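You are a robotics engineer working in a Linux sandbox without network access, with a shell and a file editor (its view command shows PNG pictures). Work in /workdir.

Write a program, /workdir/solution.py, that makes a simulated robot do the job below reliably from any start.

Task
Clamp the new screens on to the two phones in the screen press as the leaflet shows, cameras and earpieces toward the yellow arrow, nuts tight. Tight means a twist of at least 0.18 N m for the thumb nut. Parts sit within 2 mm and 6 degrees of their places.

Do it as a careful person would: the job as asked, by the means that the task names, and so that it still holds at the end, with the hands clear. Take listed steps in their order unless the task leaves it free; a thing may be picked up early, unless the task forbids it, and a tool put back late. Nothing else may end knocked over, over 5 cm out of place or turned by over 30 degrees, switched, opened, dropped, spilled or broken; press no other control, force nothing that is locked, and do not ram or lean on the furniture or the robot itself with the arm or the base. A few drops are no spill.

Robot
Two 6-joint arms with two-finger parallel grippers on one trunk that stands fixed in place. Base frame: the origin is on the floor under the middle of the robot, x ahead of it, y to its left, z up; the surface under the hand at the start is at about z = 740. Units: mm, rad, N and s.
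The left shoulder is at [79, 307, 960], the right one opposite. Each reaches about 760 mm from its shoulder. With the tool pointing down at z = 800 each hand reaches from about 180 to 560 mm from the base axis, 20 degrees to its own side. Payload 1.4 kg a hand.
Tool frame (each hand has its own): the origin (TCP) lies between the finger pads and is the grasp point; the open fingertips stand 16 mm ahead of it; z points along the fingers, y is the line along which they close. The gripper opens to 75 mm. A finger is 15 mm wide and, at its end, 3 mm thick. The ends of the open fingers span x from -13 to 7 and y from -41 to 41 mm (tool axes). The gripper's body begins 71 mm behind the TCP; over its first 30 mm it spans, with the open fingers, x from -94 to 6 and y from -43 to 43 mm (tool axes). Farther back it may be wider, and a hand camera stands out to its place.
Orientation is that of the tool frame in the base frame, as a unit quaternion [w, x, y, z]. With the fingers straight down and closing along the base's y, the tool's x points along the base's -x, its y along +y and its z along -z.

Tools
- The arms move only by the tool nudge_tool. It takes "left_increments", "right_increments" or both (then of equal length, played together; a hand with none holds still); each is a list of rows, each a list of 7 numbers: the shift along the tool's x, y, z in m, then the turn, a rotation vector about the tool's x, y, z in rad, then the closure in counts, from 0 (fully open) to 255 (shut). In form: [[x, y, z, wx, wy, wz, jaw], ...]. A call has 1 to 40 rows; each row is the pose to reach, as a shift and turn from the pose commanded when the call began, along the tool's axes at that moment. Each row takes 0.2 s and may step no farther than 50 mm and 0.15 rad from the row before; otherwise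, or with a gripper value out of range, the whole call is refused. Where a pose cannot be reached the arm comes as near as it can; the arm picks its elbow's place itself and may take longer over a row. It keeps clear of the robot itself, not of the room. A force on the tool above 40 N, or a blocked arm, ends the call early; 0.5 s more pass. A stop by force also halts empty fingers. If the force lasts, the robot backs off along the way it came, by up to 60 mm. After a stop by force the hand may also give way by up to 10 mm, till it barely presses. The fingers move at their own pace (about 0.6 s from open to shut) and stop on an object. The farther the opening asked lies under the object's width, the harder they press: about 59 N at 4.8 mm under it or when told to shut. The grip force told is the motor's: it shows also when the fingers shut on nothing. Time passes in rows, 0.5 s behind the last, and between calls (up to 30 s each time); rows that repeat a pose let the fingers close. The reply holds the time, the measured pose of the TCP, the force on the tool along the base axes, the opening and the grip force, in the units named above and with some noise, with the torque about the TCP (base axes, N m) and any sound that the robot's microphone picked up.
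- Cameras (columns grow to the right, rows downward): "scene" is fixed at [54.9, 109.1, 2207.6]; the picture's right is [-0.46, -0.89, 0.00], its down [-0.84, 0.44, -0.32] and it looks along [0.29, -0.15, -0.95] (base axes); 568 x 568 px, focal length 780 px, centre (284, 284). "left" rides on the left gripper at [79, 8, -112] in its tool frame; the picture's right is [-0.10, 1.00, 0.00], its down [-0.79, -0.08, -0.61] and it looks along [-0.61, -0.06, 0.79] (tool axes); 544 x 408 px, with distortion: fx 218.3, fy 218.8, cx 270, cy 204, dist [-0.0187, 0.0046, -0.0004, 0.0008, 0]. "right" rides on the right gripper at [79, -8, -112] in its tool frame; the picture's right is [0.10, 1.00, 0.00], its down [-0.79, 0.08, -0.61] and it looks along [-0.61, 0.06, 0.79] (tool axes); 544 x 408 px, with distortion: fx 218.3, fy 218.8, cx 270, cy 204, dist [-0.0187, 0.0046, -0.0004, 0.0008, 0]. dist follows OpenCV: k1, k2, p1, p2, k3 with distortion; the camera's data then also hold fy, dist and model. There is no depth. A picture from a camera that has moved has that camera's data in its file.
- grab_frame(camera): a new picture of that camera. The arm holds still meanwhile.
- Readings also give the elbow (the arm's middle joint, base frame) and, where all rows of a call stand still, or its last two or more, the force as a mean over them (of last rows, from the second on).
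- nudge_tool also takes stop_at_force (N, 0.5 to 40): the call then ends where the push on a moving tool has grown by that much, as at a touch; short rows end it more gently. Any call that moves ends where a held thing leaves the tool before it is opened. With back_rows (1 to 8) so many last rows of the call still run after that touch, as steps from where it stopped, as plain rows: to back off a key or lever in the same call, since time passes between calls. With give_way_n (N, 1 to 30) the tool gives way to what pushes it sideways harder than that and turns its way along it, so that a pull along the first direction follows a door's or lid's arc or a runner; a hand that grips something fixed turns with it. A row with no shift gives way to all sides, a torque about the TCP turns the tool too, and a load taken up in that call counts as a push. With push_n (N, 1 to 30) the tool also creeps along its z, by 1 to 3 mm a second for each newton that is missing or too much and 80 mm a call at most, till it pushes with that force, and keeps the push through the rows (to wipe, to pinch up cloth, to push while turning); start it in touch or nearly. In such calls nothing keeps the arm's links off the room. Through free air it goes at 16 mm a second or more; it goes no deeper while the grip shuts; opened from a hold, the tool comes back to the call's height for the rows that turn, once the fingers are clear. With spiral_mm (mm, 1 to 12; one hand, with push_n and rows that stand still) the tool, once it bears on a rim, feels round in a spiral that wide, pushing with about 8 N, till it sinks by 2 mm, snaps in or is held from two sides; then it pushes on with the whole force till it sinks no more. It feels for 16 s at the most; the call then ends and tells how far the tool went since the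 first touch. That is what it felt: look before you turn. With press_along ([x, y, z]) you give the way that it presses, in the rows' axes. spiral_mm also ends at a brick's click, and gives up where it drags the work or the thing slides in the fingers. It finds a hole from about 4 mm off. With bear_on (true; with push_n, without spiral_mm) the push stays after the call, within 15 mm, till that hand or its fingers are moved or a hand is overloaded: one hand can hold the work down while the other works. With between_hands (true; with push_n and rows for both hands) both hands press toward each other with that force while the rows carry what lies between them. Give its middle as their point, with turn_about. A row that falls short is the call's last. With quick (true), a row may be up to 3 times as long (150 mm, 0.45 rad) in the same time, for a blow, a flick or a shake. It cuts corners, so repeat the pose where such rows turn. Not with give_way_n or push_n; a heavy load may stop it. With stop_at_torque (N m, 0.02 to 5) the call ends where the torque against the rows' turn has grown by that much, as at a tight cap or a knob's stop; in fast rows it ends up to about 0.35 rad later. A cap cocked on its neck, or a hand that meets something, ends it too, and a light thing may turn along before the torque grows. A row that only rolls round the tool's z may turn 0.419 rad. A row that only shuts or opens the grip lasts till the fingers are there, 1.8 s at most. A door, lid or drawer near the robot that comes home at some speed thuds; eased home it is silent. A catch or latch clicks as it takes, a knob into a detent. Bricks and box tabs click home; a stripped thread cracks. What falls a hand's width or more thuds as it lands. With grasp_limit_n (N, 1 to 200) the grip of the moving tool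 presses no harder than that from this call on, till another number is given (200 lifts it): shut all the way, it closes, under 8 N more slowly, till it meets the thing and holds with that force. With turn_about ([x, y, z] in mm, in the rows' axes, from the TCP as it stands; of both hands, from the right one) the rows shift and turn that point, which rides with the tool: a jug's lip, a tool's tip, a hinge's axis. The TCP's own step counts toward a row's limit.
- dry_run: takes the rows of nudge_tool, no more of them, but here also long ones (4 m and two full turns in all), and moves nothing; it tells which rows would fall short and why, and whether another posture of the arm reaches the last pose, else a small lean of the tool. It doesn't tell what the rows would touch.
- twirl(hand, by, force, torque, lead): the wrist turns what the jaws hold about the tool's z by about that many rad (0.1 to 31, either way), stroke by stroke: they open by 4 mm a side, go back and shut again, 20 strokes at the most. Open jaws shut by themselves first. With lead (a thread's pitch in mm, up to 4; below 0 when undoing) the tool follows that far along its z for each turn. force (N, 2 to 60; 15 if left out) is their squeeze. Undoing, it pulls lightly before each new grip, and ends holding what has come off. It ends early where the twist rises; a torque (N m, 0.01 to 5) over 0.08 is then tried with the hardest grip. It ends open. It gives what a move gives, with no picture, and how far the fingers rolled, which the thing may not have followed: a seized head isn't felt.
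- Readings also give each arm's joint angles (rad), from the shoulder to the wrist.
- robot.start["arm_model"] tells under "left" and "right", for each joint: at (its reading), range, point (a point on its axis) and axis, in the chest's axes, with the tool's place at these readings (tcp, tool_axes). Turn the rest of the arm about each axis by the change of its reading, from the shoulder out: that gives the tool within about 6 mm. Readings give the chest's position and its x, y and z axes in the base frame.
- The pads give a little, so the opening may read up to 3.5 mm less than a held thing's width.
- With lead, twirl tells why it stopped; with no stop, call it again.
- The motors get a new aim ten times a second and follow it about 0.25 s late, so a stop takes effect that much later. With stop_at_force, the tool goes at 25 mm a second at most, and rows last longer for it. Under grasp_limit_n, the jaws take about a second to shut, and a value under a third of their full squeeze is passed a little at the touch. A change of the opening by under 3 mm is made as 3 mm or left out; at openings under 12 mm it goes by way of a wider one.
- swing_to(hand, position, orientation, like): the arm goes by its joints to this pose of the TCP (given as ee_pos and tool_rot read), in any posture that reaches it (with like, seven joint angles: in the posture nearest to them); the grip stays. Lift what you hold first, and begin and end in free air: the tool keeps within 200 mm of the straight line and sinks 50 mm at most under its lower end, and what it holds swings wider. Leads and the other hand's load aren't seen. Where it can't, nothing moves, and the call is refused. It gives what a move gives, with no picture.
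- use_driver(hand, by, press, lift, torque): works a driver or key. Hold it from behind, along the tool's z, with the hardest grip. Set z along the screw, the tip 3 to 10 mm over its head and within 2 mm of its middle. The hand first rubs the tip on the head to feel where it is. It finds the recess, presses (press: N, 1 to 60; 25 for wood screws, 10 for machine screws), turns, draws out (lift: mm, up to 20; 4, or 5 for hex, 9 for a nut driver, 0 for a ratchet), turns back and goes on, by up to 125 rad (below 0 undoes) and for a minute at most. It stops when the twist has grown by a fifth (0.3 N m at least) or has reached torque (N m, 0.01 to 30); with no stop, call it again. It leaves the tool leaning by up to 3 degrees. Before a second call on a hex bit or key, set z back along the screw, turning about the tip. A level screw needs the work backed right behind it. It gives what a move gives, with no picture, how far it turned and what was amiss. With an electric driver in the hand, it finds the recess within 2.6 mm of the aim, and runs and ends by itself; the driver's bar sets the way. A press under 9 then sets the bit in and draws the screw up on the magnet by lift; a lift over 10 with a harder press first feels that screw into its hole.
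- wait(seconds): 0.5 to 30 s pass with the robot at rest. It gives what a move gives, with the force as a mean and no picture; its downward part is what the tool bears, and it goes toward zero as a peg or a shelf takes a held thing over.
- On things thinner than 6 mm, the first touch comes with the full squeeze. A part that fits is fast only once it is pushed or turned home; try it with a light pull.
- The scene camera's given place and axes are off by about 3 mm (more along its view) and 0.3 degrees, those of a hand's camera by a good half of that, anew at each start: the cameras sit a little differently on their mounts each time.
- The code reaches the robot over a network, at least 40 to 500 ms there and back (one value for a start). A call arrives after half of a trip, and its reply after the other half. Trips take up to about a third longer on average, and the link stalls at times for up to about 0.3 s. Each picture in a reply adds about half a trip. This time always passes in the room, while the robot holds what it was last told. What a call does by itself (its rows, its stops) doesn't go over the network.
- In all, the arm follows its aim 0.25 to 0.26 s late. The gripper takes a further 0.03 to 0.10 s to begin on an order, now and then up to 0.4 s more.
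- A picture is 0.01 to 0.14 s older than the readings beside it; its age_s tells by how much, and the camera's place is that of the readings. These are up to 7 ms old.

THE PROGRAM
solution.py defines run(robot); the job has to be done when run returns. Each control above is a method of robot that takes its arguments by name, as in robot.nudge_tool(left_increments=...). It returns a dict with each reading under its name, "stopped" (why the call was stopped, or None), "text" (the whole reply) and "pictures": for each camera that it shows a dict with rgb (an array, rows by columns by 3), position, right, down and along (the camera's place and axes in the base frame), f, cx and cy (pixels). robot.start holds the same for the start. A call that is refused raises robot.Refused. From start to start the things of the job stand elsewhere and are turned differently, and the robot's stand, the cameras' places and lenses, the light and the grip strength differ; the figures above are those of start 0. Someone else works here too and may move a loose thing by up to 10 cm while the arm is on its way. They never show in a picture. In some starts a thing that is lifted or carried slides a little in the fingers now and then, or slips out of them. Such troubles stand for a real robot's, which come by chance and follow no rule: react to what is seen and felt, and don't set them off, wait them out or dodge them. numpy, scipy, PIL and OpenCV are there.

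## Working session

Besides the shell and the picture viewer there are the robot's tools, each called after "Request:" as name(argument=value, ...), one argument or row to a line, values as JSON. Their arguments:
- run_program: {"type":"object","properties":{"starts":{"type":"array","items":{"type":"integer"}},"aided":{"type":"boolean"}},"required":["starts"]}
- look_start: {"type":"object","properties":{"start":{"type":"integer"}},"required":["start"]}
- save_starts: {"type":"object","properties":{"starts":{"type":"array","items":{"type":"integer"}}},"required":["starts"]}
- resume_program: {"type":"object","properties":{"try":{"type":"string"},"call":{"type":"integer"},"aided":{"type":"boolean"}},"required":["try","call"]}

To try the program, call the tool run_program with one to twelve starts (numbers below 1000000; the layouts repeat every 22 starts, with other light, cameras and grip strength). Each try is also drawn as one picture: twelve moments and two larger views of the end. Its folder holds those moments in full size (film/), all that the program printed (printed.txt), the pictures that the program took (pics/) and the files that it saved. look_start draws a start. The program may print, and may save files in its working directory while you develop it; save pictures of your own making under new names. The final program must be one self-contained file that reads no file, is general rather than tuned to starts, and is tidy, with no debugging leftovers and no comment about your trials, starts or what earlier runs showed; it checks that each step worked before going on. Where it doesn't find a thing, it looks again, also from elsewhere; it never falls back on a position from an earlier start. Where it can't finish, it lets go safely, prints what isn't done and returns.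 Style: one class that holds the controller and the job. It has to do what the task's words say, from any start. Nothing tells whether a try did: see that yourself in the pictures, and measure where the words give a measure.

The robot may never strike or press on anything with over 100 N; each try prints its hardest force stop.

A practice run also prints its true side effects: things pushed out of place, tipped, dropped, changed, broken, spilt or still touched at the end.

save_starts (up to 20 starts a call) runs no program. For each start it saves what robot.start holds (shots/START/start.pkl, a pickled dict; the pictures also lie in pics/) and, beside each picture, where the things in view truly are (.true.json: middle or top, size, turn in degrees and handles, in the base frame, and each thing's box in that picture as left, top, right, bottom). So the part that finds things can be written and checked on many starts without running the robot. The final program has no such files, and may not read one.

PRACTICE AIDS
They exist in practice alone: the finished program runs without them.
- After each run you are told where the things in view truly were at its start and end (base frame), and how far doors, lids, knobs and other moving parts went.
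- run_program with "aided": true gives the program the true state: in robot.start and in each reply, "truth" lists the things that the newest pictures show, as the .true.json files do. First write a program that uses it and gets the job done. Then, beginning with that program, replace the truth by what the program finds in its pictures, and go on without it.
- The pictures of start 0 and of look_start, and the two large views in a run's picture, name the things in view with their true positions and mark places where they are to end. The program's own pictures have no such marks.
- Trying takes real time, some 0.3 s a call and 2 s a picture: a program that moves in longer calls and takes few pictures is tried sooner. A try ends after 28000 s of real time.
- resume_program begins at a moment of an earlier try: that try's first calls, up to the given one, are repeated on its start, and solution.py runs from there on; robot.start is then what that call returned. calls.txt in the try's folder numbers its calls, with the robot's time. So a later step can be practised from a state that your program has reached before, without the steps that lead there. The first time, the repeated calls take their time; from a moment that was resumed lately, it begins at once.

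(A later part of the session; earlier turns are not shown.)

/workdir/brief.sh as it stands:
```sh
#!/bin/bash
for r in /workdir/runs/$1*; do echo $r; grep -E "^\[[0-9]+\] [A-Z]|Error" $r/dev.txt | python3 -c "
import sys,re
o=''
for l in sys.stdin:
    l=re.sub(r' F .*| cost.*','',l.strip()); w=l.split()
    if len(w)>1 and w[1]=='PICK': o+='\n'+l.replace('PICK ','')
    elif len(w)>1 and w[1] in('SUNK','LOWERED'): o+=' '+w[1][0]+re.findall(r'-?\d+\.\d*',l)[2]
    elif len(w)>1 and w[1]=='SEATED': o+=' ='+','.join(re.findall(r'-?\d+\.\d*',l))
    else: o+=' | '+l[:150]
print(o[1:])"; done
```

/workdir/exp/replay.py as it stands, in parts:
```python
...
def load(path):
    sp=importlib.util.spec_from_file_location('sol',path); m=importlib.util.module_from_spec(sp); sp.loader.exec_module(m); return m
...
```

Request:
run_program(
  starts=[46,52,54,56,66,69,70,73,75,77],
)

```text
start 46: the program ran to its end; ended at 1815 s after 738 calls; force stops 0; side effects: none; picture: runs/032_start46/film.png
truly, at the start (base frame, mm): screen press middle [411.0, -141.0, 773.0], turned -94.0 degrees; blue phone mould middle [449.0, 20.0, 752.0], turned -94.0 degrees; screenless blue phone middle [284.0, 141.0, 756.0], turned -84.0 degrees; black phone screen middle [435.0, 158.0, 754.0], turned -84.0 degrees; pressure pad middle [274.0, 29.0, 745.0], turned -93.0 degrees; pressure bar middle [206.0, -111.0, 747.0], turned -7.0 degrees; red phone mould middle [436.0, -286.0, 752.0], turned -91.0 degrees; screenless red phone middle [300.0, -415.0, 756.0], turned -96.0 degrees; white phone screen middle [452.0, -431.0, 754.0], turned -96.0 degrees; pressure pad middle [263.0, -320.0, 745.0], turned -93.0 degrees; pressure bar middle [266.0, -136.0, 747.0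], turned -3.0 degrees; thumb nut middle [558.0, -65.0, 750.0], turned -65.0 degrees; thumb nut middle [564.0, -147.0, 750.0], turned -59.0 degrees; thumb nut middle [645.0, 123.0, 750.0], turned 75.0 degrees; thumb nut middle [549.0, -222.0, 750.0], turned -84.0 degrees; green cable box middle [312.0, 324.0, 754.0], turned -95.0 degrees
truly, at the end (base frame, mm): screen press middle [411.0, -141.0, 773.0], turned -94.0 degrees; blue phone mould middle [414.0, -96.0, 766.0], turned -94.0 degrees; screenless blue phone middle [414.0, -96.0, 767.0], turned -94.0 degrees; black phone screen middle [414.0, -96.0, 772.0], turned -94.0 degrees; pressure pad middle [414.0, -95.0, 776.0], turned -94.0 degrees; pressure bar middle [414.0, -96.0, 785.0], turned -94.0 degrees; red phone mould middle [407.0, -187.0, 766.0], turned -94.0 degrees; screenless red phone middle [407.0, -187.0, 767.0], turned -94.0 degrees; white phone screen middle [407.0, -187.0, 772.0], turned -95.0 degrees; pressure pad middle [408.0, -187.0, 776.0], turned -94.0 degrees; pressure bar middle [407.0, -188.0, 785.0], turned -94.0 degrees; thumb nut middle [494.0, -102.0, 798.0], turned -149.0 degrees; thumb nut middle [328.0, -181.0, 798.0], turned -170.0 degrees; thumb nut middle [335.0, -90.0, 798.0], turned 68.0 degrees; thumb nut middle [487.0, -193.0, 798.0], turned 72.0 degrees; green cable box middle [312.0, 324.0, 754.0], turned -95.0 degrees
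truly, parts that move: return box right front ear turns from 90 (shut) to 0 (open) degrees: 0 at the start, 0 to 0 on the way, 0 at the end
Trying again: the pad is not where it was.
Trying again: the right arm fell short.
Trying again: the right arm fell short.
Trying again: the right arm fell short.
Trying again: the right arm fell short.
Trying again: the right arm fell short.
Trying again: the right arm fell short.
Trying again: the right arm fell short.
Giving up: the right arm fell short.
Not in place: nothing
Nuts that are not tight: 1
calls 738 real 3321 cpu 83

start 52: the program ran to its end; ended at 2033 s after 839 calls; force stops 0; side effects: none; picture: runs/032_start52/film.png
truly, at the start (base frame, mm): screen press middle [485.0, -144.0, 764.0], turned -105.0 degrees; blue phone mould middle [553.0, 13.0, 743.0], turned -104.0 degrees; screenless blue phone middle [459.0, 165.0, 747.0], turned -106.0 degrees; black phone screen middle [605.0, 122.0, 745.0], turned -106.0 degrees; pressure pad middle [382.0, 58.0, 736.0], turned -101.0 degrees; pressure bar middle [293.0, -101.0, 737.0], turned -10.0 degrees; red phone mould middle [487.0, -297.0, 743.0], turned -104.0 degrees; screenless red phone middle [304.0, -424.0, 747.0], turned -102.0 degrees; white phone screen middle [453.0, -456.0, 745.0], turned -102.0 degrees; pressure pad middle [312.0, -292.0, 736.0], turned -102.0 degrees; pressure bar middle [347.0, -101.0, 737.0], turned -14.0 degrees; thumb nut middle [681.0, -38.0, 740.0], turned 97.0 degrees; thumb nut middle [649.0, -168.0, 740.0], turned -122.0 degrees; thumb nut middle [614.0, -404.0, 740.0], turned 4.0 degrees; thumb nut middle [613.0, -244.0, 740.0], turned -168.0 degrees; return box right front ear middle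 [481.0, 432.0, 734.0], turned to 0.0 degrees (shut 90.0, open 0.0)
truly, at the end (base frame, mm): screen press middle [485.0, -144.0, 764.0], turned -105.0 degrees; blue phone mould middle [497.0, -100.0, 757.0], turned -106.0 degrees; screenless blue phone middle [497.0, -100.0, 758.0], turned -105.0 degrees; black phone screen middle [497.0, -100.0, 762.0], turned -106.0 degrees; pressure pad middle [497.0, -99.0, 767.0], turned -106.0 degrees; pressure bar middle [473.0, -188.0, 775.0], turned -105.0 degrees; red phone mould middle [472.0, -189.0, 757.0], turned -106.0 degrees; screenless red phone middle [472.0, -188.0, 758.0], turned -106.0 degrees; white phone screen middle [473.0, -188.0, 762.0], turned -106.0 degrees; pressure pad middle [472.0, -188.0, 767.0], turned -106.0 degrees; pressure bar middle [497.0, -100.0, 775.0], turned -106.0 degrees; thumb nut middle [420.0, -78.0, 788.0], turned 82.0 degrees; thumb nut middle [575.0, -121.0, 788.0], turned 155.0 degrees; thumb nut middle [396.0, -167.0, 788.0], turned -28.0 degrees; thumb nut middle [550.0, -210.0, 788.0], turned 111.0 degrees; beige parts mat middle [378.0, -440.0, 738.0], turned -102.0 degrees
truly, parts that move: return box right front ear turns from 90 (shut) to 0 (open) degrees: 0 at the start, 0 to 0 on the way, 0 at the end
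Trying again: stopped in row 6 (right hand): the held thing left the tool; the commanded pose is now the measured one.
Trying again: the nut is not where it was.
Both screens are clamped on, and all four nuts are tight.
calls 839 real 3468 cpu 97

start 54: the program ran to its end; ended at 2120 s after 856 calls; force stops 0; side effects: none; picture: runs/032_start54/film.png
truly, at the start (base frame, mm): screen press middle [490.0, -179.0, 779.0], turned -99.0 degrees; blue phone mould middle [549.0, -40.0, 758.0], turned -101.0 degrees; screenless blue phone middle [405.0, 99.0, 762.0], turned -102.0 degrees; black phone screen middle [554.0, 66.0, 760.0], turned -102.0 degrees; pressure pad middle [341.0, -4.0, 751.0], turned -99.0 degrees; pressure bar middle [274.0, -137.0, 753.0], turned -12.0 degrees; red phone mould middle [497.0, -348.0, 758.0], turned -100.0 degrees; screenless red phone middle [351.0, -430.0, 762.0], turned -111.0 degrees; white phone screen middle [492.0, -485.0, 760.0], turned -111.0 degrees; pressure pad middle [312.0, -306.0, 751.0], turned -94.0 degrees; pressure bar middle [338.0, -146.0, 753.0], turned -6.0 degrees; thumb nut middle [707.0, 100.0, 756.0], turned -164.0 degrees; thumb nut middle [670.0, 40.0, 756.0], turned 86.0 degrees; thumb nut middle [642.0, -164.0, 756.0], turned -99.0 degrees; thumb nut middle [628.0, -242.0, 756.0], turned -113.0 degrees; return box right front ear middle [446.0, 379.0, 749.0], turned to 0.0 degrees (shut 90.0, open 0.0)
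truly, at the end (base frame, mm): screen press middle [490.0, -179.0, 779.0], turned -99.0 degrees; blue phone mould middle [496.0, -134.0, 772.0], turned -99.0 degrees; screenless blue phone middle [496.0, -134.0, 773.0], turned -99.0 degrees; black phone screen middle [497.0, -133.0, 777.0], turned -99.0 degrees; pressure pad middle [496.0, -134.0, 782.0], turned -99.0 degrees; pressure bar middle [482.0, -225.0, 790.0], turned -99.0 degrees; red phone mould middle [482.0, -225.0, 772.0], turned -99.0 degrees; screenless red phone middle [482.0, -225.0, 773.0], turned -99.0 degrees; white phone screen middle [482.0, -225.0, 777.0], turned -99.0 degrees; pressure pad middle [482.0, -224.0, 782.0], turned -99.0 degrees; pressure bar middle [496.0, -134.0, 790.0], turned -99.0 degrees; thumb nut middle [418.0, -121.0, 803.0], turned 100.0 degrees; thumb nut middle [403.0, -212.0, 803.0], turned -3.0 degrees; thumb nut middle [576.0, -146.0, 803.0], turned -176.0 degrees; thumb nut middle [561.0, -237.0, 803.0], turned 146.0 degrees; beige parts mat middle [422.0, -457.0, 753.0], turned -111.0 degrees
truly, parts that move: return box right front ear turns from 90 (shut) to 0 (open) degrees: 0 at the start, 0 to 0 on the way, 0 at the end
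Both screens are clamped on, and all four nuts are tight.
calls 856 real 3765 cpu 97

start 56: the program ran to its end; ended at 2106 s after 742 calls; force stops 0; side effects: none; picture: runs/032_start56/film.png
truly, at the start (base frame, mm): screen press middle [392.0, -173.0, 778.0], turned -103.0 degrees; blue phone mould middle [459.0, -11.0, 757.0], turned -84.0 degrees; screenless blue phone middle [310.0, 146.0, 761.0], turned -93.0 degrees; black phone screen middle [462.0, 139.0, 759.0], turned -93.0 degrees; pressure pad middle [284.0, 39.0, 750.0], turned 84.0 degrees; pressure bar middle [193.0, -131.0, 752.0], turned -6.0 degrees; red phone mould middle [462.0, -357.0, 757.0], turned 78.0 degrees; screenless red phone middle [285.0, -445.0, 761.0], turned -95.0 degrees; white phone screen middle [436.0, -459.0, 759.0], turned -95.0 degrees; pressure pad middle [238.0, -308.0, 750.0], turned -100.0 degrees; pressure bar middle [254.0, -149.0, 752.0], turned -9.0 degrees; thumb nut middle [585.0, 91.0, 755.0], turned -99.0 degrees; thumb nut middle [573.0, -149.0, 755.0], turned 171.0 degrees; thumb nut middle [529.0, -211.0, 755.0], turned 148.0 degrees; thumb nut middle [531.0, -270.0, 755.0], turned -103.0 degrees; brown parts mat middle [386.0, 143.0, 752.0], turned -93.0 degrees
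truly, at the end (base frame, mm): screen press middle [392.0, -173.0, 778.0], turned -103.0 degrees; blue phone mould middle [403.0, -128.0, 771.0], turned -103.0 degrees; screenless blue phone middle [403.0, -128.0, 772.0], turned -103.0 degrees; black phone screen middle [403.0, -128.0, 776.0], turned -103.0 degrees; pressure pad middle [403.0, -128.0, 781.0], turned 77.0 degrees; pressure bar middle [403.0, -128.0, 789.0], turned -103.0 degrees; red phone mould middle [382.0, -218.0, 771.0], turned 77.0 degrees; screenless red phone middle [383.0, -217.0, 772.0], turned -103.0 degrees; white phone screen middle [382.0, -218.0, 776.0], turned -103.0 degrees; pressure pad middle [382.0, -217.0, 781.0], turned -103.0 degrees; pressure bar middle [382.0, -218.0, 789.0], turned -103.0 degrees; thumb nut middle [324.0, -111.0, 802.0], turned -90.0 degrees; thumb nut middle [481.0, -145.0, 802.0], turned 91.0 degrees; thumb nut middle [304.0, -200.0, 802.0], turned 44.0 degrees; thumb nut middle [461.0, -235.0, 802.0], turned 104.0 degrees; beige parts mat middle [361.0, -452.0, 752.0], turned -95.0 degrees
truly, parts that move: return box right front ear turns from 90 (shut) to 0 (open) degrees: 0 at the start, 0 to 0 on the way, 0 at the end; return box inner wall turns from 90 (shut) to 0 (open) degrees: 0 at the start, 0 to 0 on the way, 0 at the end
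Trying again: the red mould is not where it was.
Trying again: the left arm fell short.
Trying again: the left arm fell short.
Trying again: the left arm fell short.
Trying again: the bar is not where it was.
Both screens are clamped on, and all four nuts are tight.
calls 742 real 3595 cpu 88

start 66: the program ran to its end; ended at 2314 s after 925 calls; force stops 0; side effects: none; picture: runs/032_start66/film.png
truly, at the start (base frame, mm): screen press middle [492.0, -148.0, 779.0], turned -97.0 degrees; blue phone mould middle [515.0, 20.0, 759.0], turned -92.0 degrees; screenless blue phone middle [349.0, 159.0, 762.0], turned -87.0 degrees; black phone screen middle [501.0, 168.0, 760.0], turned -87.0 degrees; pressure pad middle [340.0, 21.0, 752.0], turned -85.0 degrees; pressure bar middle [278.0, -133.0, 753.0], turned 0.0 degrees; red phone mould middle [524.0, -315.0, 759.0], turned -98.0 degrees; screenless red phone middle [429.0, -431.0, 762.0], turned -102.0 degrees; white phone screen middle [578.0, -463.0, 760.0], turned -102.0 degrees; pressure pad middle [341.0, -296.0, 752.0], turned -81.0 degrees; pressure bar middle [333.0, -136.0, 753.0], turned -3.0 degrees; thumb nut middle [665.0, 45.0, 756.0], turned -115.0 degrees; thumb nut middle [646.0, -8.0, 756.0], turned -46.0 degrees; thumb nut middle [664.0, -205.0, 756.0], turned 51.0 degrees; thumb nut middle [657.0, -312.0, 756.0], turned 178.0 degrees; brown parts mat middle [425.0, 164.0, 754.0], turned -87.0 degrees
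truly, at the end (base frame, mm): screen press middle [492.0, -148.0, 779.0], turned -97.0 degrees; blue phone mould middle [497.0, -103.0, 773.0], turned -97.0 degrees; screenless blue phone middle [497.0, -103.0, 773.0], turned -97.0 degrees; black phone screen middle [497.0, -103.0, 778.0], turned -97.0 degrees; pressure pad middle [496.0, -103.0, 783.0], turned -97.0 degrees; pressure bar middle [486.0, -194.0, 791.0], turned -97.0 degrees; red phone mould middle [486.0, -194.0, 773.0], turned -97.0 degrees; screenless red phone middle [486.0, -194.0, 773.0], turned -97.0 degrees; white phone screen middle [486.0, -194.0, 778.0], turned -97.0 degrees; pressure pad middle [486.0, -194.0, 783.0], turned -97.0 degrees; pressure bar middle [497.0, -103.0, 791.0], turned -97.0 degrees; thumb nut middle [418.0, -93.0, 804.0], turned -145.0 degrees; thumb nut middle [577.0, -112.0, 804.0], turned -88.0 degrees; thumb nut middle [566.0, -203.0, 804.0], turned -48.0 degrees; thumb nut middle [407.0, -185.0, 804.0], turned 135.0 degrees; return box right front ear middle [368.0, 414.0, 750.0], turned to 0.0 degrees (shut 90.0, open 0.0)
truly, parts that move: return box right front ear turns from 90 (shut) to 0 (open) degrees: 0 at the start, 0 to 0 on the way, 0 at the end; return box inner wall turns from 90 (shut) to 0 (open) degrees: 0 at the start, 0 to 0 on the way, 0 at the end
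Both screens are clamped on, and all four nuts are tight.
calls 925 real 4007 cpu 122

start 69: the program ran to its end; ended at 1864 s after 734 calls; force stops 0; side effects: none; picture: runs/032_start69/film.png
truly, at the start (base frame, mm): screen press middle [451.0, -200.0, 763.0], turned -102.0 degrees; blue phone mould middle [542.0, -54.0, 742.0], turned -114.0 degrees; screenless blue phone middle [463.0, 112.0, 746.0], turned -104.0 degrees; black phone screen middle [610.0, 74.0, 744.0], turned -104.0 degrees; pressure pad middle [339.0, -16.0, 735.0], turned -80.0 degrees; pressure bar middle [256.0, -164.0, 737.0], turned -11.0 degrees; red phone mould middle [461.0, -355.0, 742.0], turned -96.0 degrees; screenless red phone middle [256.0, -436.0, 746.0], turned -103.0 degrees; white phone screen middle [404.0, -469.0, 744.0], turned -103.0 degrees; pressure pad middle [252.0, -325.0, 735.0], turned -108.0 degrees; pressure bar middle [311.0, -172.0, 737.0], turned -8.0 degrees; thumb nut middle [606.0, -213.0, 740.0], turned 142.0 degrees; thumb nut middle [596.0, -343.0, 740.0], turned -91.0 degrees; thumb nut middle [584.0, -288.0, 740.0], turned -136.0 degrees; thumb nut middle [541.0, -468.0, 740.0], turned -62.0 degrees; return box right front ear middle [431.0, 366.0, 733.0], turned to 0.0 degrees (shut 90.0, open 0.0)
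truly, at the end (base frame, mm): screen press middle [451.0, -200.0, 763.0], turned -102.0 degrees; blue phone mould middle [460.0, -156.0, 756.0], turned -102.0 degrees; screenless blue phone middle [460.0, -156.0, 757.0], turned -102.0 degrees; black phone screen middle [460.0, -155.0, 762.0], turned -103.0 degrees; pressure pad middle [460.0, -156.0, 766.0], turned -102.0 degrees; pressure bar middle [442.0, -246.0, 775.0], turned -102.0 degrees; red phone mould middle [441.0, -245.0, 756.0], turned -102.0 degrees; screenless red phone middle [442.0, -245.0, 757.0], turned -102.0 degrees; white phone screen middle [441.0, -245.0, 762.0], turned -102.0 degrees; pressure pad middle [442.0, -245.0, 766.0], turned -102.0 degrees; pressure bar middle [460.0, -156.0, 775.0], turned -102.0 degrees; thumb nut middle [539.0, -172.0, 788.0], turned 68.0 degrees; thumb nut middle [520.0, -262.0, 788.0], turned -179.0 degrees; thumb nut middle [383.0, -139.0, 788.0], turned -68.0 degrees; thumb nut middle [363.0, -228.0, 788.0], turned -143.0 degrees; beige parts mat middle [330.0, -452.0, 737.0], turned -103.0 degrees
truly, parts that move: return box right front ear turns from 90 (shut) to 0 (open) degrees: 0 at the start, 0 to 0 on the way, 0 at the end; return box inner wall turns from 90 (shut) to 0 (open) degrees: 0 at the start, 0 to 0 on the way, 0 at the end
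Both screens are clamped on, and all four nuts are tight.
calls 734 real 3656 cpu 67

start 70: the program ran to its end; ended at 1888 s after 781 calls; force stops 0; side effects: none; picture: runs/032_start70/film.png
truly, at the start (base frame, mm): screen press middle [469.0, -188.0, 767.0], turned -101.0 degrees; blue phone mould middle [526.0, -34.0, 747.0], turned -93.0 degrees; screenless blue phone middle [388.0, 105.0, 750.0], turned -100.0 degrees; black phone screen middle [538.0, 80.0, 748.0], turned -100.0 degrees; pressure pad middle [337.0, 4.0, 740.0], turned -105.0 degrees; pressure bar middle [270.0, -147.0, 741.0], turned -7.0 degrees; red phone mould middle [501.0, -352.0, 747.0], turned -103.0 degrees; screenless red phone middle [271.0, -449.0, 750.0], turned -99.0 degrees; white phone screen middle [421.0, -472.0, 748.0], turned -99.0 degrees; pressure pad middle [328.0, -321.0, 740.0], turned -110.0 degrees; pressure bar middle [333.0, -147.0, 741.0], turned -9.0 degrees; thumb nut middle [637.0, -148.0, 744.0], turned -87.0 degrees; thumb nut middle [664.0, -58.0, 744.0], turned -23.0 degrees; thumb nut middle [617.0, -199.0, 744.0], turned -71.0 degrees; thumb nut middle [604.0, -468.0, 744.0], turned -17.0 degrees; return box right front ear middle [436.0, 378.0, 738.0], turned to 0.0 degrees (shut 90.0, open 0.0)
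truly, at the end (base frame, mm): screen press middle [469.0, -188.0, 767.0], turned -101.0 degrees; blue phone mould middle [477.0, -143.0, 761.0], turned -101.0 degrees; screenless blue phone middle [477.0, -143.0, 761.0], turned -101.0 degrees; black phone screen middle [477.0, -143.0, 766.0], turned -101.0 degrees; pressure pad middle [477.0, -143.0, 771.0], turned -101.0 degrees; pressure bar middle [460.0, -233.0, 779.0], turned -101.0 degrees; red phone mould middle [460.0, -233.0, 761.0], turned -101.0 degrees; screenless red phone middle [460.0, -233.0, 761.0], turned -101.0 degrees; white phone screen middle [460.0, -233.0, 766.0], turned -102.0 degrees; pressure pad middle [460.0, -233.0, 771.0], turned -101.0 degrees; pressure bar middle [478.0, -143.0, 779.0], turned -101.0 degrees; thumb nut middle [556.0, -158.0, 792.0], turned 164.0 degrees; thumb nut middle [399.0, -128.0, 792.0], turned -54.0 degrees; thumb nut middle [539.0, -248.0, 792.0], turned -156.0 degrees; thumb nut middle [382.0, -218.0, 792.0], turned -16.0 degrees; beige parts mat middle [346.0, -461.0, 742.0], turned -99.0 degrees
truly, parts that move: return box right front ear turns from 90 (shut) to 0 (open) degrees: 0 at the start, 0 to 0 on the way, 0 at the end; return box inner wall turns from 90 (shut) to 0 (open) degrees: 0 at the start, 0 to 0 on the way, 0 at the end
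Trying again: the pad is not where it was.
Both screens are clamped on, and all four nuts are tight.
calls 781 real 3442 cpu 86

start 73: the program ran to its end; ended at 2226 s after 894 calls; force stops 0; side effects: sp nut3 is still touched; picture: runs/032_start73/film.png
truly, at the start (base frame, mm): screen press middle [397.0, -122.0, 778.0], turned -99.0 degrees; blue phone mould middle [510.0, 240.0, 757.0], turned 78.0 degrees; screenless blue phone middle [321.0, 164.0, 761.0], turned -99.0 degrees; black phone screen middle [471.0, 140.0, 759.0], turned -99.0 degrees; pressure pad middle [399.0, 30.0, 750.0], turned 88.0 degrees; pressure bar middle [214.0, -50.0, 752.0], turned -11.0 degrees; red phone mould middle [410.0, -269.0, 757.0], turned -98.0 degrees; screenless red phone middle [231.0, -418.0, 761.0], turned -87.0 degrees; white phone screen middle [383.0, -409.0, 759.0], turned -87.0 degrees; pressure pad middle [241.0, -247.0, 750.0], turned -99.0 degrees; pressure bar middle [265.0, -81.0, 752.0], turned -10.0 degrees; thumb nut middle [573.0, -141.0, 755.0], turned -93.0 degrees; thumb nut middle [520.0, 14.0, 755.0], turned 2.0 degrees; thumb nut middle [542.0, -219.0, 755.0], turned -146.0 degrees; thumb nut middle [527.0, -332.0, 755.0], turned 163.0 degrees; brown parts mat middle [396.0, 152.0, 752.0], turned -99.0 degrees
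truly, at the end (base frame, mm): screen press middle [397.0, -122.0, 778.0], turned -99.0 degrees; blue phone mould middle [404.0, -77.0, 771.0], turned 81.0 degrees; screenless blue phone middle [404.0, -76.0, 772.0], turned -99.0 degrees; black phone screen middle [404.0, -76.0, 777.0], turned -99.0 degrees; pressure pad middle [404.0, -77.0, 781.0], turned 81.0 degrees; pressure bar middle [390.0, -168.0, 790.0], turned -99.0 degrees; red phone mould middle [390.0, -167.0, 771.0], turned -99.0 degrees; screenless red phone middle [390.0, -167.0, 772.0], turned -99.0 degrees; white phone screen middle [389.0, -167.0, 777.0], turned -100.0 degrees; pressure pad middle [389.0, -167.0, 782.0], turned -99.0 degrees; pressure bar middle [405.0, -76.0, 790.0], turned -99.0 degrees; thumb nut middle [484.0, -89.0, 803.0], turned 153.0 degrees; thumb nut middle [326.0, -64.0, 803.0], turned 15.0 degrees; thumb nut middle [469.0, -180.0, 809.0], turned 85.0 degrees; thumb nut middle [311.0, -154.0, 803.0], turned -97.0 degrees; return box right front ear middle [347.0, 443.0, 748.0], turned to 0.0 degrees (shut 90.0, open 0.0)
truly, parts that move: return box right front ear turns from 90 (shut) to 0 (open) degrees: 0 at the start, 0 to 0 on the way, 0 at the end
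TimeoutError: dev limit
calls 894 real 4515 cpu 77

start 75: the program ran to its end; ended at 2056 s after 765 calls; force stops 0; side effects: none; picture: runs/032_start75/film.png
truly, at the start (base frame, mm): screen press middle [449.0, -138.0, 763.0], turned -104.0 degrees; blue phone mould middle [510.0, 25.0, 742.0], turned -100.0 degrees; screenless blue phone middle [472.0, 181.0, 746.0], turned -90.0 degrees; black phone screen middle [624.0, 182.0, 744.0], turned -90.0 degrees; pressure pad middle [310.0, 60.0, 735.0], turned -105.0 degrees; pressure bar middle [244.0, -72.0, 736.0], turned -5.0 degrees; red phone mould middle [459.0, -287.0, 742.0], turned -100.0 degrees; screenless red phone middle [264.0, -426.0, 746.0], turned -84.0 degrees; white phone screen middle [415.0, -411.0, 744.0], turned -84.0 degrees; pressure pad middle [267.0, -260.0, 735.0], turned -90.0 degrees; pressure bar middle [303.0, -98.0, 736.0], turned -16.0 degrees; thumb nut middle [629.0, -57.0, 739.0], turned -123.0 degrees; thumb nut middle [583.0, -218.0, 739.0], turned -75.0 degrees; thumb nut middle [668.0, 31.0, 739.0], turned -40.0 degrees; thumb nut middle [615.0, -168.0, 739.0], turned 115.0 degrees; return box right front ear middle [407.0, 439.0, 733.0], turned to 0.0 degrees (shut 90.0, open 0.0)
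truly, at the end (base frame, mm): screen press middle [449.0, -138.0, 763.0], turned -104.0 degrees; blue phone mould middle [459.0, -94.0, 756.0], turned -104.0 degrees; screenless blue phone middle [459.0, -93.0, 756.0], turned -104.0 degrees; black phone screen middle [460.0, -93.0, 761.0], turned -104.0 degrees; pressure pad middle [459.0, -93.0, 766.0], turned 76.0 degrees; pressure bar middle [459.0, -94.0, 774.0], turned -104.0 degrees; red phone mould middle [437.0, -183.0, 756.0], turned -104.0 degrees; screenless red phone middle [438.0, -183.0, 756.0], turned -104.0 degrees; white phone screen middle [437.0, -183.0, 761.0], turned -104.0 degrees; pressure pad middle [438.0, -183.0, 766.0], turned -104.0 degrees; pressure bar middle [437.0, -183.0, 774.0], turned -104.0 degrees; thumb nut middle [538.0, -113.0, 787.0], turned 127.0 degrees; thumb nut middle [515.0, -202.0, 787.0], turned 175.0 degrees; thumb nut middle [382.0, -75.0, 787.0], turned -143.0 degrees; thumb nut middle [360.0, -164.0, 787.0], turned 67.0 degrees; beige parts mat middle [339.0, -419.0, 737.0], turned -84.0 degrees
truly, parts that move: return box right front ear turns from 90 (shut) to 0 (open) degrees: 0 at the start, 0 to 0 on the way, 0 at the end
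Trying again: the pad is not where it was.
Both screens are clamped on, and all four nuts are tight.
calls 765 real 3637 cpu 91

start 77: the program ran to its end; ended at 1994 s after 770 calls; force stops 0; side effects: none; picture: runs/032_start77/film.png
truly, at the start (base frame, mm): screen press middle [421.0, -76.0, 770.0], turned -92.0 degrees; blue phone mould middle [460.0, 66.0, 750.0], turned -95.0 degrees; screenless blue phone middle [325.0, 194.0, 753.0], turned -90.0 degrees; black phone screen middle [477.0, 193.0, 751.0], turned -90.0 degrees; pressure pad middle [270.0, 80.0, 743.0], turned -100.0 degrees; pressure bar middle [226.0, -77.0, 744.0], turned -5.0 degrees; red phone mould middle [490.0, -231.0, 750.0], turned -90.0 degrees; screenless red phone middle [290.0, -339.0, 753.0], turned -96.0 degrees; white phone screen middle [441.0, -355.0, 751.0], turned -96.0 degrees; pressure pad middle [305.0, -232.0, 743.0], turned -98.0 degrees; pressure bar middle [278.0, -72.0, 744.0], turned -2.0 degrees; thumb nut middle [607.0, 146.0, 747.0], turned -71.0 degrees; thumb nut middle [583.0, -322.0, 747.0], turned 83.0 degrees; thumb nut middle [597.0, 6.0, 747.0], turned 161.0 degrees; thumb nut middle [606.0, -104.0, 747.0], turned 166.0 degrees; green cable box middle [314.0, 377.0, 751.0], turned -94.0 degrees
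truly, at the end (base frame, mm): screen press middle [421.0, -76.0, 770.0], turned -92.0 degrees; blue phone mould middle [422.0, -31.0, 764.0], turned -92.0 degrees; screenless blue phone middle [422.0, -31.0, 764.0], turned -92.0 degrees; black phone screen middle [422.0, -31.0, 769.0], turned -92.0 degrees; pressure pad middle [422.0, -31.0, 773.0], turned -92.0 degrees; pressure bar middle [419.0, -122.0, 782.0], turned -92.0 degrees; red phone mould middle [419.0, -123.0, 764.0], turned -92.0 degrees; screenless red phone middle [419.0, -123.0, 764.0], turned -92.0 degrees; white phone screen middle [419.0, -123.0, 769.0], turned -92.0 degrees; pressure pad middle [420.0, -123.0, 773.0], turned -91.0 degrees; pressure bar middle [423.0, -30.0, 782.0], turned -92.0 degrees; thumb nut middle [343.0, -28.0, 795.0], turned -73.0 degrees; thumb nut middle [340.0, -120.0, 795.0], turned -19.0 degrees; thumb nut middle [502.0, -33.0, 795.0], turned 114.0 degrees; thumb nut middle [500.0, -125.0, 795.0], turned 80.0 degrees; beige parts mat middle [366.0, -347.0, 745.0], turned -96.0 degrees
Both screens are clamped on, and all four nuts are tight.
calls 770 real 3447 cpu 72
```

```bash
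cd /workdir; cat /tmp/fk_1 | cut -c1-300; grep -n "TURN\|TROUBLE" runs/032_start46/dev.txt | cut -c1-150; tail -62 runs/032_start46/dev.txt | cut -c1-170
```

```text
Both screens are clamped on, and all four nuts are tight.
1 calls 747 rows 6268 276s  mo:r5/3 mo:r5/76>(486,-87,0) mo:r5/10 ph:r5/1 ph:r5/184>(365,64,11) ph:r5/1 sc:r25/29 sc:r5/191>(365,64,11) sc:r5/1 pa:r5/1 pa:r-15/73>(320,-35,0) pa:r5/1 ba:r5/1 DRAGr199[50.  0.] ba:r5/1 nu:r5/4 nu:r25/25 nu:r42/129>(486,-87,0) nu:r5/1 nu:r10/146>(486,-87,0) nu:r5/1 Tr1
274:[175] TROUBLE the pad is not where it was
537:[353] TURN [-80.  46.] 0.6
615:[409] TURN [80. 46.] None
735:[490] TROUBLE the right arm fell short
737:[491] TURN [81. 46.] None
753:[502] TURN [-80.  46.] None
776:[517] TROUBLE the right arm fell short
778:[518] TURN [-80.  46.] None
809:[538] TROUBLE the right arm fell short
811:[539] TURN [-80.  46.] None
827:[550] TURN [-80. -46.] 0.6
905:[606] TURN [ 81. -46.] None
1019:[684] TROUBLE the right arm fell short
1021:[685] TURN [ 80. -46.] None
1056:[706] TROUBLE the right arm fell short
1058:[707] TURN [ 80. -46.] None
1075:[719] TROUBLE the right arm fell short
1077:[720] TURN [ 80. -47.] None
1097:[734] TROUBLE the right arm fell short
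[697] twist 0.29 26.8 39.3
[698]       drive r 3 want [ -5   6 -13  -3  -3 101] miss [  3  -6  12  -7   3 -36] sag [-1  0  2 -2  4 -1]
[698] twist 0.25 27.1 39.9
[699]       drive r 3 want [ -4  10 -20   7  -6  94] miss [  2  -2   4  -1   3 -26] sag [-1  0  2 -2  4 -1]
[699] twist 0.15 26.8 39.3
[700]       drive r 3 want [ -4   6 -12   0  -6  85] miss [  3  -7  14 -11   1 -28] sag [-1  0  2 -2  4 -1]
[700] twist 0.21 26.8 38.8
[701]       drive r 3 want [ -6  11 -22  10  -4  86] miss [  2  -8  15 -13   3 -29] sag [-1  0  2 -2  4 -1]
[701] twist 0.14 26.6 37.7
[702]       drive r 3 want [ -5  12 -23  13  -6  87] miss [  2  -5  11 -11   2 -22] sag [-1  0  2 -2  4 -1]
[702] twist 0.16 26.4 36.7
[703]       drive r 3 want [ -5   9 -18  10  -5  80] miss [  3  -7  13 -12   2 -32] sag [-1  0  2 -2  4 -1]
[703] twist 0.22 26.4 35.5
[704]       drive r 3 want [ -6  11 -20  12  -6  90] miss [  3  -1   4  -2   3 -39] sag [-1  0  2 -2  4 -1]
[704] twist 0.28 26.4 36.3
[705]       drive r 3 want [ -6   5 -10   2  -6  96] miss [  4   0   2  -1   2 -49] sag [-1  0  2 -2  4 -1]
[705] twist 0.39 26.4 36.3
[706] TROUBLE the right arm fell short
[707]       drive r 5 want [  0 -38 -60  98   0   0] miss [ -6  -3  42 -28   0  -1] sag [-1  0  2 -2  4 -1]
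[707] TURN [ 80. -46.] None
[708]       drive r 3 want [  0 -10 -18  28   0   0] miss [ -2  -2  38 -31   1  -1] sag [-1  0  2 -2  4 -1]
[710]       drive r 17 want [  25  -34   44   29   25 -658] miss [  0  -1  12 -12   6  -1] sag [-1  0  2 -2  4 -1]
[711]       see pre:0.88/0 nut:0.93/0 bar:0.93/0 bar:0.94/0 blumou:0.86/0 pad:0.97/0 nut:0.99/0 
[711] nut [ 79.9 -46.3  -0. ] off [ -1.7   0.1 -21.9]
[712]       drive r 11 want [  4  34  34 -65 -10   3] miss [-3  0 -1  0  4 -4] sag [-1  0  2 -2  4 -1]
[713]       see pre:0.84/1 nut:0.85/1 bar:0.93/0M redmou:0.63/0M blumou:0.66/0 pad:0.92/0M nut:0.93/0 
[713]    servo tool [-0.6 -0.2 -1.7  0.4  0.3 -0.6] 0.7
[714]    jaws 0 26.6 37.9
[715]       drive r 26 want [-128  -36   63    3 -177 3196] miss [  128    44   -80    -1   177 -3110] sag [ 0  0  3 -2  3  1]
[715] stroke 0.09 -0.1 stopped in row 3 (right hand): the torque grew by the amount asked; the commanded pose is now the measured one
[716]       drive r 2 want [-5  3 -9  0 -1 63] miss [  3  -3   9  -5   0 -38] sag [ 0  0  3 -2  3  1]
[716] twist 0.21 26.4 36.0
[717]       drive r 3 want [ -4   7 -17   4  -2  96] miss [  4   1   4   2   0 -44] sag [ 0  0  3 -2  3  1]
[717] twist 0.36 26.4 36.8
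[718]       drive r 3 want [ -5   3 -11  -3  -2 102] miss [  4   3   1   3   0 -48] sag [ 0  0  3 -2  3  1]
[718] twist 0.39 26.4 36.3
[719] TROUBLE the right arm fell short
[720]       drive r 5 want [  0 -42 -60 101   0   0] miss [-13   6  22 -23  -1 -10] sag [ 0  0  3 -2  3  1]
[720] TURN [ 80. -47.] None
[721]       drive r 3 want [  0  -9 -16  25   0   0] miss [ -8   8  20 -16   1  -5] sag [ 0  0  3 -2  3  1]
[723]       drive r 10 want [  18  -23   25   -3    6 -198] miss [  1  -1  10 -13   5  -2] sag [ 0  0  3 -2  3  1]
[724]       see pre:0.80/0 nut:0.96/0 bar:0.97/0 bar:0.96/0 blumou:0.87/0 pad:0.87/0 nut:0.93/0 
[724] nut [ 79.8 -46.4  -0. ] off [ -2.1  -0.3 -22.5]
[725]       drive r 11 want [  2  35  34 -64  -6   6] miss [-1  1 -6  8  1  2] sag [ 0  0  3 -2  3  1]
[726]       see pre:0.79/1 nut:0.91/1 bar:0.92/0M redmou:0.76/0 blumou:0.78/0 pad:0.92/0M nut:0.86/0 
[726]    servo tool [-1.3  0.1 -2.6  0.1  0.4 -0.3] 1.0
[727]       drive r 10 want [-5  5  2 -6  7  0] miss [  1   0  10 -11  -2   0] sag [ 1 -1  5 -5  2  0]
[728]       see pre:0.84/1 nut:0.91/2 bar:0.94/0M redmou:0.69/0 blumou:0.63/0 pad:0.92/0M nut:1.00/0 
[728]    servo tool [ 0.1  0.4  2.1  0.2 -0.  -0. ] 0.9
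[729]    jaws 0 26.8 38.4
[730]       drive r 26 want [-125  -42   65    5 -180 3190] miss [  125    54   -89    -4   180 -3056] sag [ 0 -1  1 -1  3  0]
[730] stroke 0.14 -0.12 stopped in row 3 (right hand): the torque grew by the amount asked; the commanded pose is now the measured one
[731]       drive r 2 want [-2 -2 -8  5 -8 57] miss [  1   4   5  -3   5 -37] sag [ 0 -1  1 -1  3  0]
[731] twist 0.26 26.4 36.0
[732]       drive r 3 want [ -3   1 -13   2  -7  95] miss [  2   3   9  -6   5 -50] sag [ 0 -1  1 -1  3  0]
[732] twist 0.37 26.4 35.5
[733]       drive r 3 want [ -4   2 -17   4  -7 108] miss [  3   3   8  -4   4 -61] sag [ 0 -1  1 -1  3  0]
[733] twist 0.46 26.4 36.0
[734] TROUBLE the right arm fell short
[735]       drive r 5 want [  0 -44 -63 108   0   0] miss [ -8  -5  33 -20  -1  -5] sag [ 0 -1  1 -1  3  0]
[736]       drive r 3 want [  0  -7 -13  20   0   0] miss [ -4   1  20 -10   1   1] sag [ 0 -1  1 -1  3  0]
[738]       drive r 22 want [-846 -794  593  217  -94 1105] miss [ 4 -8  1 -6  7 -1] sag [ 0 -1  1 -1  3  0]
```

```bash
cd /workdir && ./brief.sh 032_start73 | cut -c1-330; grep -n "TROUBLE" runs/032_start56/dev.txt
```

```text
/workdir/runs/032_start73
[14] red mould right lean 5 S-3.9 L34.7 L34.6 L23.8 L0.4 =0.3,0.6,0.2,-0.1,-0.2,0.1
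[41] blue mould left lean 10 S0.7 S0.3 S-0. S2.3 S-0.1 S0.5 S0.7 S0.5 | [124] HITCH the blue mould does not go in S0.4 S-0.5 S1.3 S0.3 S0.8 S0.8 S0.8 S-4.6 L24.6 L2.2 L0.7 =1.4,-0.5,1.2,-0.2,0.8,-0.
[232] blue phone left lean 15 L3. =0.2,-0.4,-0.1,0.2,0.1,-0.2
[248] red phone right lean -5 L2.3 =0.1,0.2,0.,-0.,0.1,-0.
[269] white screen right lean 5 L3.4 =0.1,-0.2,-0.,0.1,0.2,-0.1
[297] black screen left lean 15 L3.9 =-0.3,0.1,-0.2,0.1,-0.2,0.3
[328] pad right lean 5 L2. =0.5,0.5,-0.3,0.1,0.,0.2
[353] pad right lean -5 L2.2 =0.4,0.2,-0.4,0.1,0.1,-0.
[375] bar right lean 5 S-3. L0.4 =-0.2,-0.2,0.2,0.1,-0.,0.2
[404] bar right lean -10 S-3.1 L11. L1.1 =-0.1,-0.7,0.3,-0.1,0.,-0.
[434] nut right lean 5 S-5.5 L-0. =0.1,0.,0.2,-0.,0.,-0.
[462] nut right lean 5 S-4.4 L0.7 =0.3,-0.5,0.3,-0.1,-0.,-0.1
[485] nut right lean 25 S-3.8 L-0. =0.1,-0.,-0.,-0.1,-0.3,0.
[515] nut left lean 20 S-2.4 L0.1 =-0.4,0.2,0.1,-0.1,-0.2,0. | [542] TURN [-80.  46.] 0.6 | [598] TURN [80. 46.] None | [693] TURN [-80.  46.] None | [841] TURN [-80. -46.] 0.6 | [894] Traceback (most recent call last): | if time.time() - T0 > LIMIT: raise TimeoutError('dev limit') | TimeoutError: dev limit
48:[17] TROUBLE the red mould is not where it was
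367:[233] TROUBLE the left arm fell short
378:[242] TROUBLE the left arm fell short
389:[251] TROUBLE the left arm fell short
395:[256] TROUBLE the bar is not where it was
```

```bash
cd /workdir && cat > exp/txt.py <<'E'
import sys,pickle,glob
r=sys.argv[1]; st,L=pickle.load(open(glob.glob(f'/workdir/runs/{r}')[0]+'/log.pkl','rb'))
for k in map(int,sys.argv[2:]):
    n,a,c=L[k-1]; t=c if isinstance(c,str) else c['text']
    print(k,n,[l[:420] for l in t.splitlines() if not any(l.startswith(p) for p in('left_','right_','clock','chest'))])
E
python3 exp/txt.py 032_start46 490 719; python3 exp/txt.py 032_start56 233 242 251; sed -n 360,400p runs/032_start56/dev.txt | cut -c1-160
```

```text
490 nudge_tool ["right hand out of reach, approached as far as the arm can: row 1 (row 1: the arm can't take that pose from this posture; short by 0.0 mm and 0.052 rad)", "right joints allow a turn about the tool's z of: [1.92, -2.094]"]
719 nudge_tool ["right hand out of reach, approached as far as the arm can: row 1 (row 1: the arm can't take that pose from this posture; short by 0.0 mm and 0.07 rad)", "right joints allow a turn about the tool's z of: [3.491, -0.698]"]
233 nudge_tool ["left hand out of reach, approached as far as the arm can: row 5 (row 5: the arm would meet the robot's body; short by 4.0 mm and 0.0 rad)", "left joints allow a turn about the tool's z of: [0.349, 0.0]"]
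242 nudge_tool ["left hand out of reach, approached as far as the arm can: row 11 (row 11: the arm would meet the robot's body; short by 5.0 mm and 0.0 rad)", "left joints allow a turn about the tool's z of: [0.698, 0.0]"]
251 nudge_tool ["left hand out of reach, approached as far as the arm can: row 15 (row 15: the arm would meet the robot's body; short by 5.0 mm and 0.0 rad)", "left joints allow a turn about the tool's z of: [1.571, 0.0]"]
[228]       drive l 32 want [-1627   998  -909   -87    -7 -1010] miss [ 0 -4  2 -3 -9  1] sag [ 1  1  0 -1  3  0]
[229]       see bar:0.95/1 blumou:0.90/0 pad:1.00/0 
[230]       drive l 7 want [ -94  -73  241 -162    4  -94] miss [ 1  6 -1 -4 -2  3] sag [ 1  1  0 -1  3  0]
[231]       drive l 10 want [  0  22  14 -38   4  -3] miss [ 1  0  1  7 -4  4] sag [ 1  1  0 -1  3  0]
[232]       see  
[232]    servo tool [ 1.   2.  -0.1 -0.4  0.4  0.1] 0.4
[233]       drive l 18 want [  93  100 -188   78    3   91] miss [-93 -98 187 -79  -1 -93] sag [ 0  1  0 -4  4 -2]
[233] TROUBLE the left arm fell short
[234]       drive l 9 want [   1  -97 -123  221    0    1] miss [ -4  38  35 -40  10  -2] sag [ 0  1  0 -4  4 -2]
[234] DRAG bar [ 194.  -129.   745.4] [50.  0.]
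[235]       drive l 4 want [  0 -26 -59  86   0   0] miss [ -3  27  33 -40   9  -2] sag [ 0  1  0 -4  4 -2]
[237]       drive l 13 want [  99  102 -140  -23  -17   95] miss [  1   4 -10   3   8   1] sag [ 0  1  0 -4  4 -2]
[238]       see bar:1.00/1 blumou:0.90/0 pad:1.00/0 
[239]       drive l 7 want [ -91  -76  247 -165  -12  -93] miss [-1  8 -5 -4 10  2] sag [ 0  1  0 -4  4 -2]
[240]       drive l 10 want [ -2  18  20 -39  -7  -3] miss [ 1 -2  0 -4  2 -4] sag [ 0  1  0 -4  4 -2]
[241]       see  
[241]    servo tool [-1.2 -1.1 -0.5  0.3 -0.3 -0.3] 0.4
[242]       drive l 18 want [  93  103 -190   93   -2   98] miss [-72 -70 139 -56 -16 -56] sag [ 0  1  0 -2  4  0]
[242] TROUBLE the left arm fell short
[243]       drive l 9 want [   1  -94 -128  222    0    1] miss [ 11  45  17 -24  22   3] sag [ 0  1  0 -2  4  0]
[243] DRAG bar [ 194.  -129.   745.4] [50.  0.]
[244]       drive l 4 want [  0 -23 -62  86   0   0] miss [  7  27  34 -36  22  -2] sag [ 0  1  0 -2  4  0]
[246]       drive l 12 want [ 54  63 -65 -69 -25  54] miss [ 1 -3 -2 -1  5  0] sag [ 0  1  0 -2  4  0]
[247]       see bar:1.00/1 blumou:0.90/2 pad:1.00/0 
[248]       drive l 7 want [ -86  -61  229 -156  -14  -90] miss [-2  7 -2  1  8 -3] sag [ 0  1  0 -2  4  0]
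[249]       drive l 10 want [ -5  13  27 -50  -2  -1] miss [-1  1  0  1  3 -2] sag [ 0  1  0 -2  4  0]
[250]       see  
[250]    servo tool [ 0.2  0.3  0.6 -0.2 -0.  -0. ] 0.3
[251]       drive l 18 want [  95  100 -189   86   -2   95] miss [-26 -32  66 -22 -13 -20] sag [ 0  1 -1 -3  3  0]
[251] TROUBLE the left arm fell short
[252]       drive l 9 want [   1  -88 -138  226    0    1] miss [  8  41  25 -40  28   1] sag [ 0  1 -1 -3  3  0]
[252] DRAG bar [ 194.1 -129.1  745.5] [50.  0.]
[253]       drive l 4 want [  0 -20 -70  90   0   0] miss [  2  28  -2 -19  25   3] sag [ 0  1 -1 -3  3  0]
[255]       drive l 14 want [  61 -124  319 -237  -39   60] miss [ 1  0 -4  0  5  1] sag [ 0  1 -1 -3  3  0]
[256]       see pre:0.91/0 blumou:0.96/0 pad:1.00/0 
[256] TROUBLE the bar is not where it was
[257]       drive l 5 want [  0 -37 -64 102   0   0] miss [ 1  1 12 -9 -1  5] sag [ 0  1 -1 -3  3  0]
[258]       drive l 28 want [1571 -815  703  121    2  957] miss [-1  2 -6 -2 10  0] sag [ 0  1 -1 -3  3  0]
[259]       drive r 2 want [0 0 0 0 0 0] miss [ 2 -5  6 -2 -2  2] sag [ 1 -6 -1  0  4  2]
[261]       drive r 22 want [1165  166  121 -265   12  665] miss [ 2  0 -8  6 14  5] sag [ 1 -6 -1  0  4  2]
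[262]       see pre:0.94/0 bar:1.00/0 blumou:0.80/0 redmou:0.84/0 pad:1.00/0 
```

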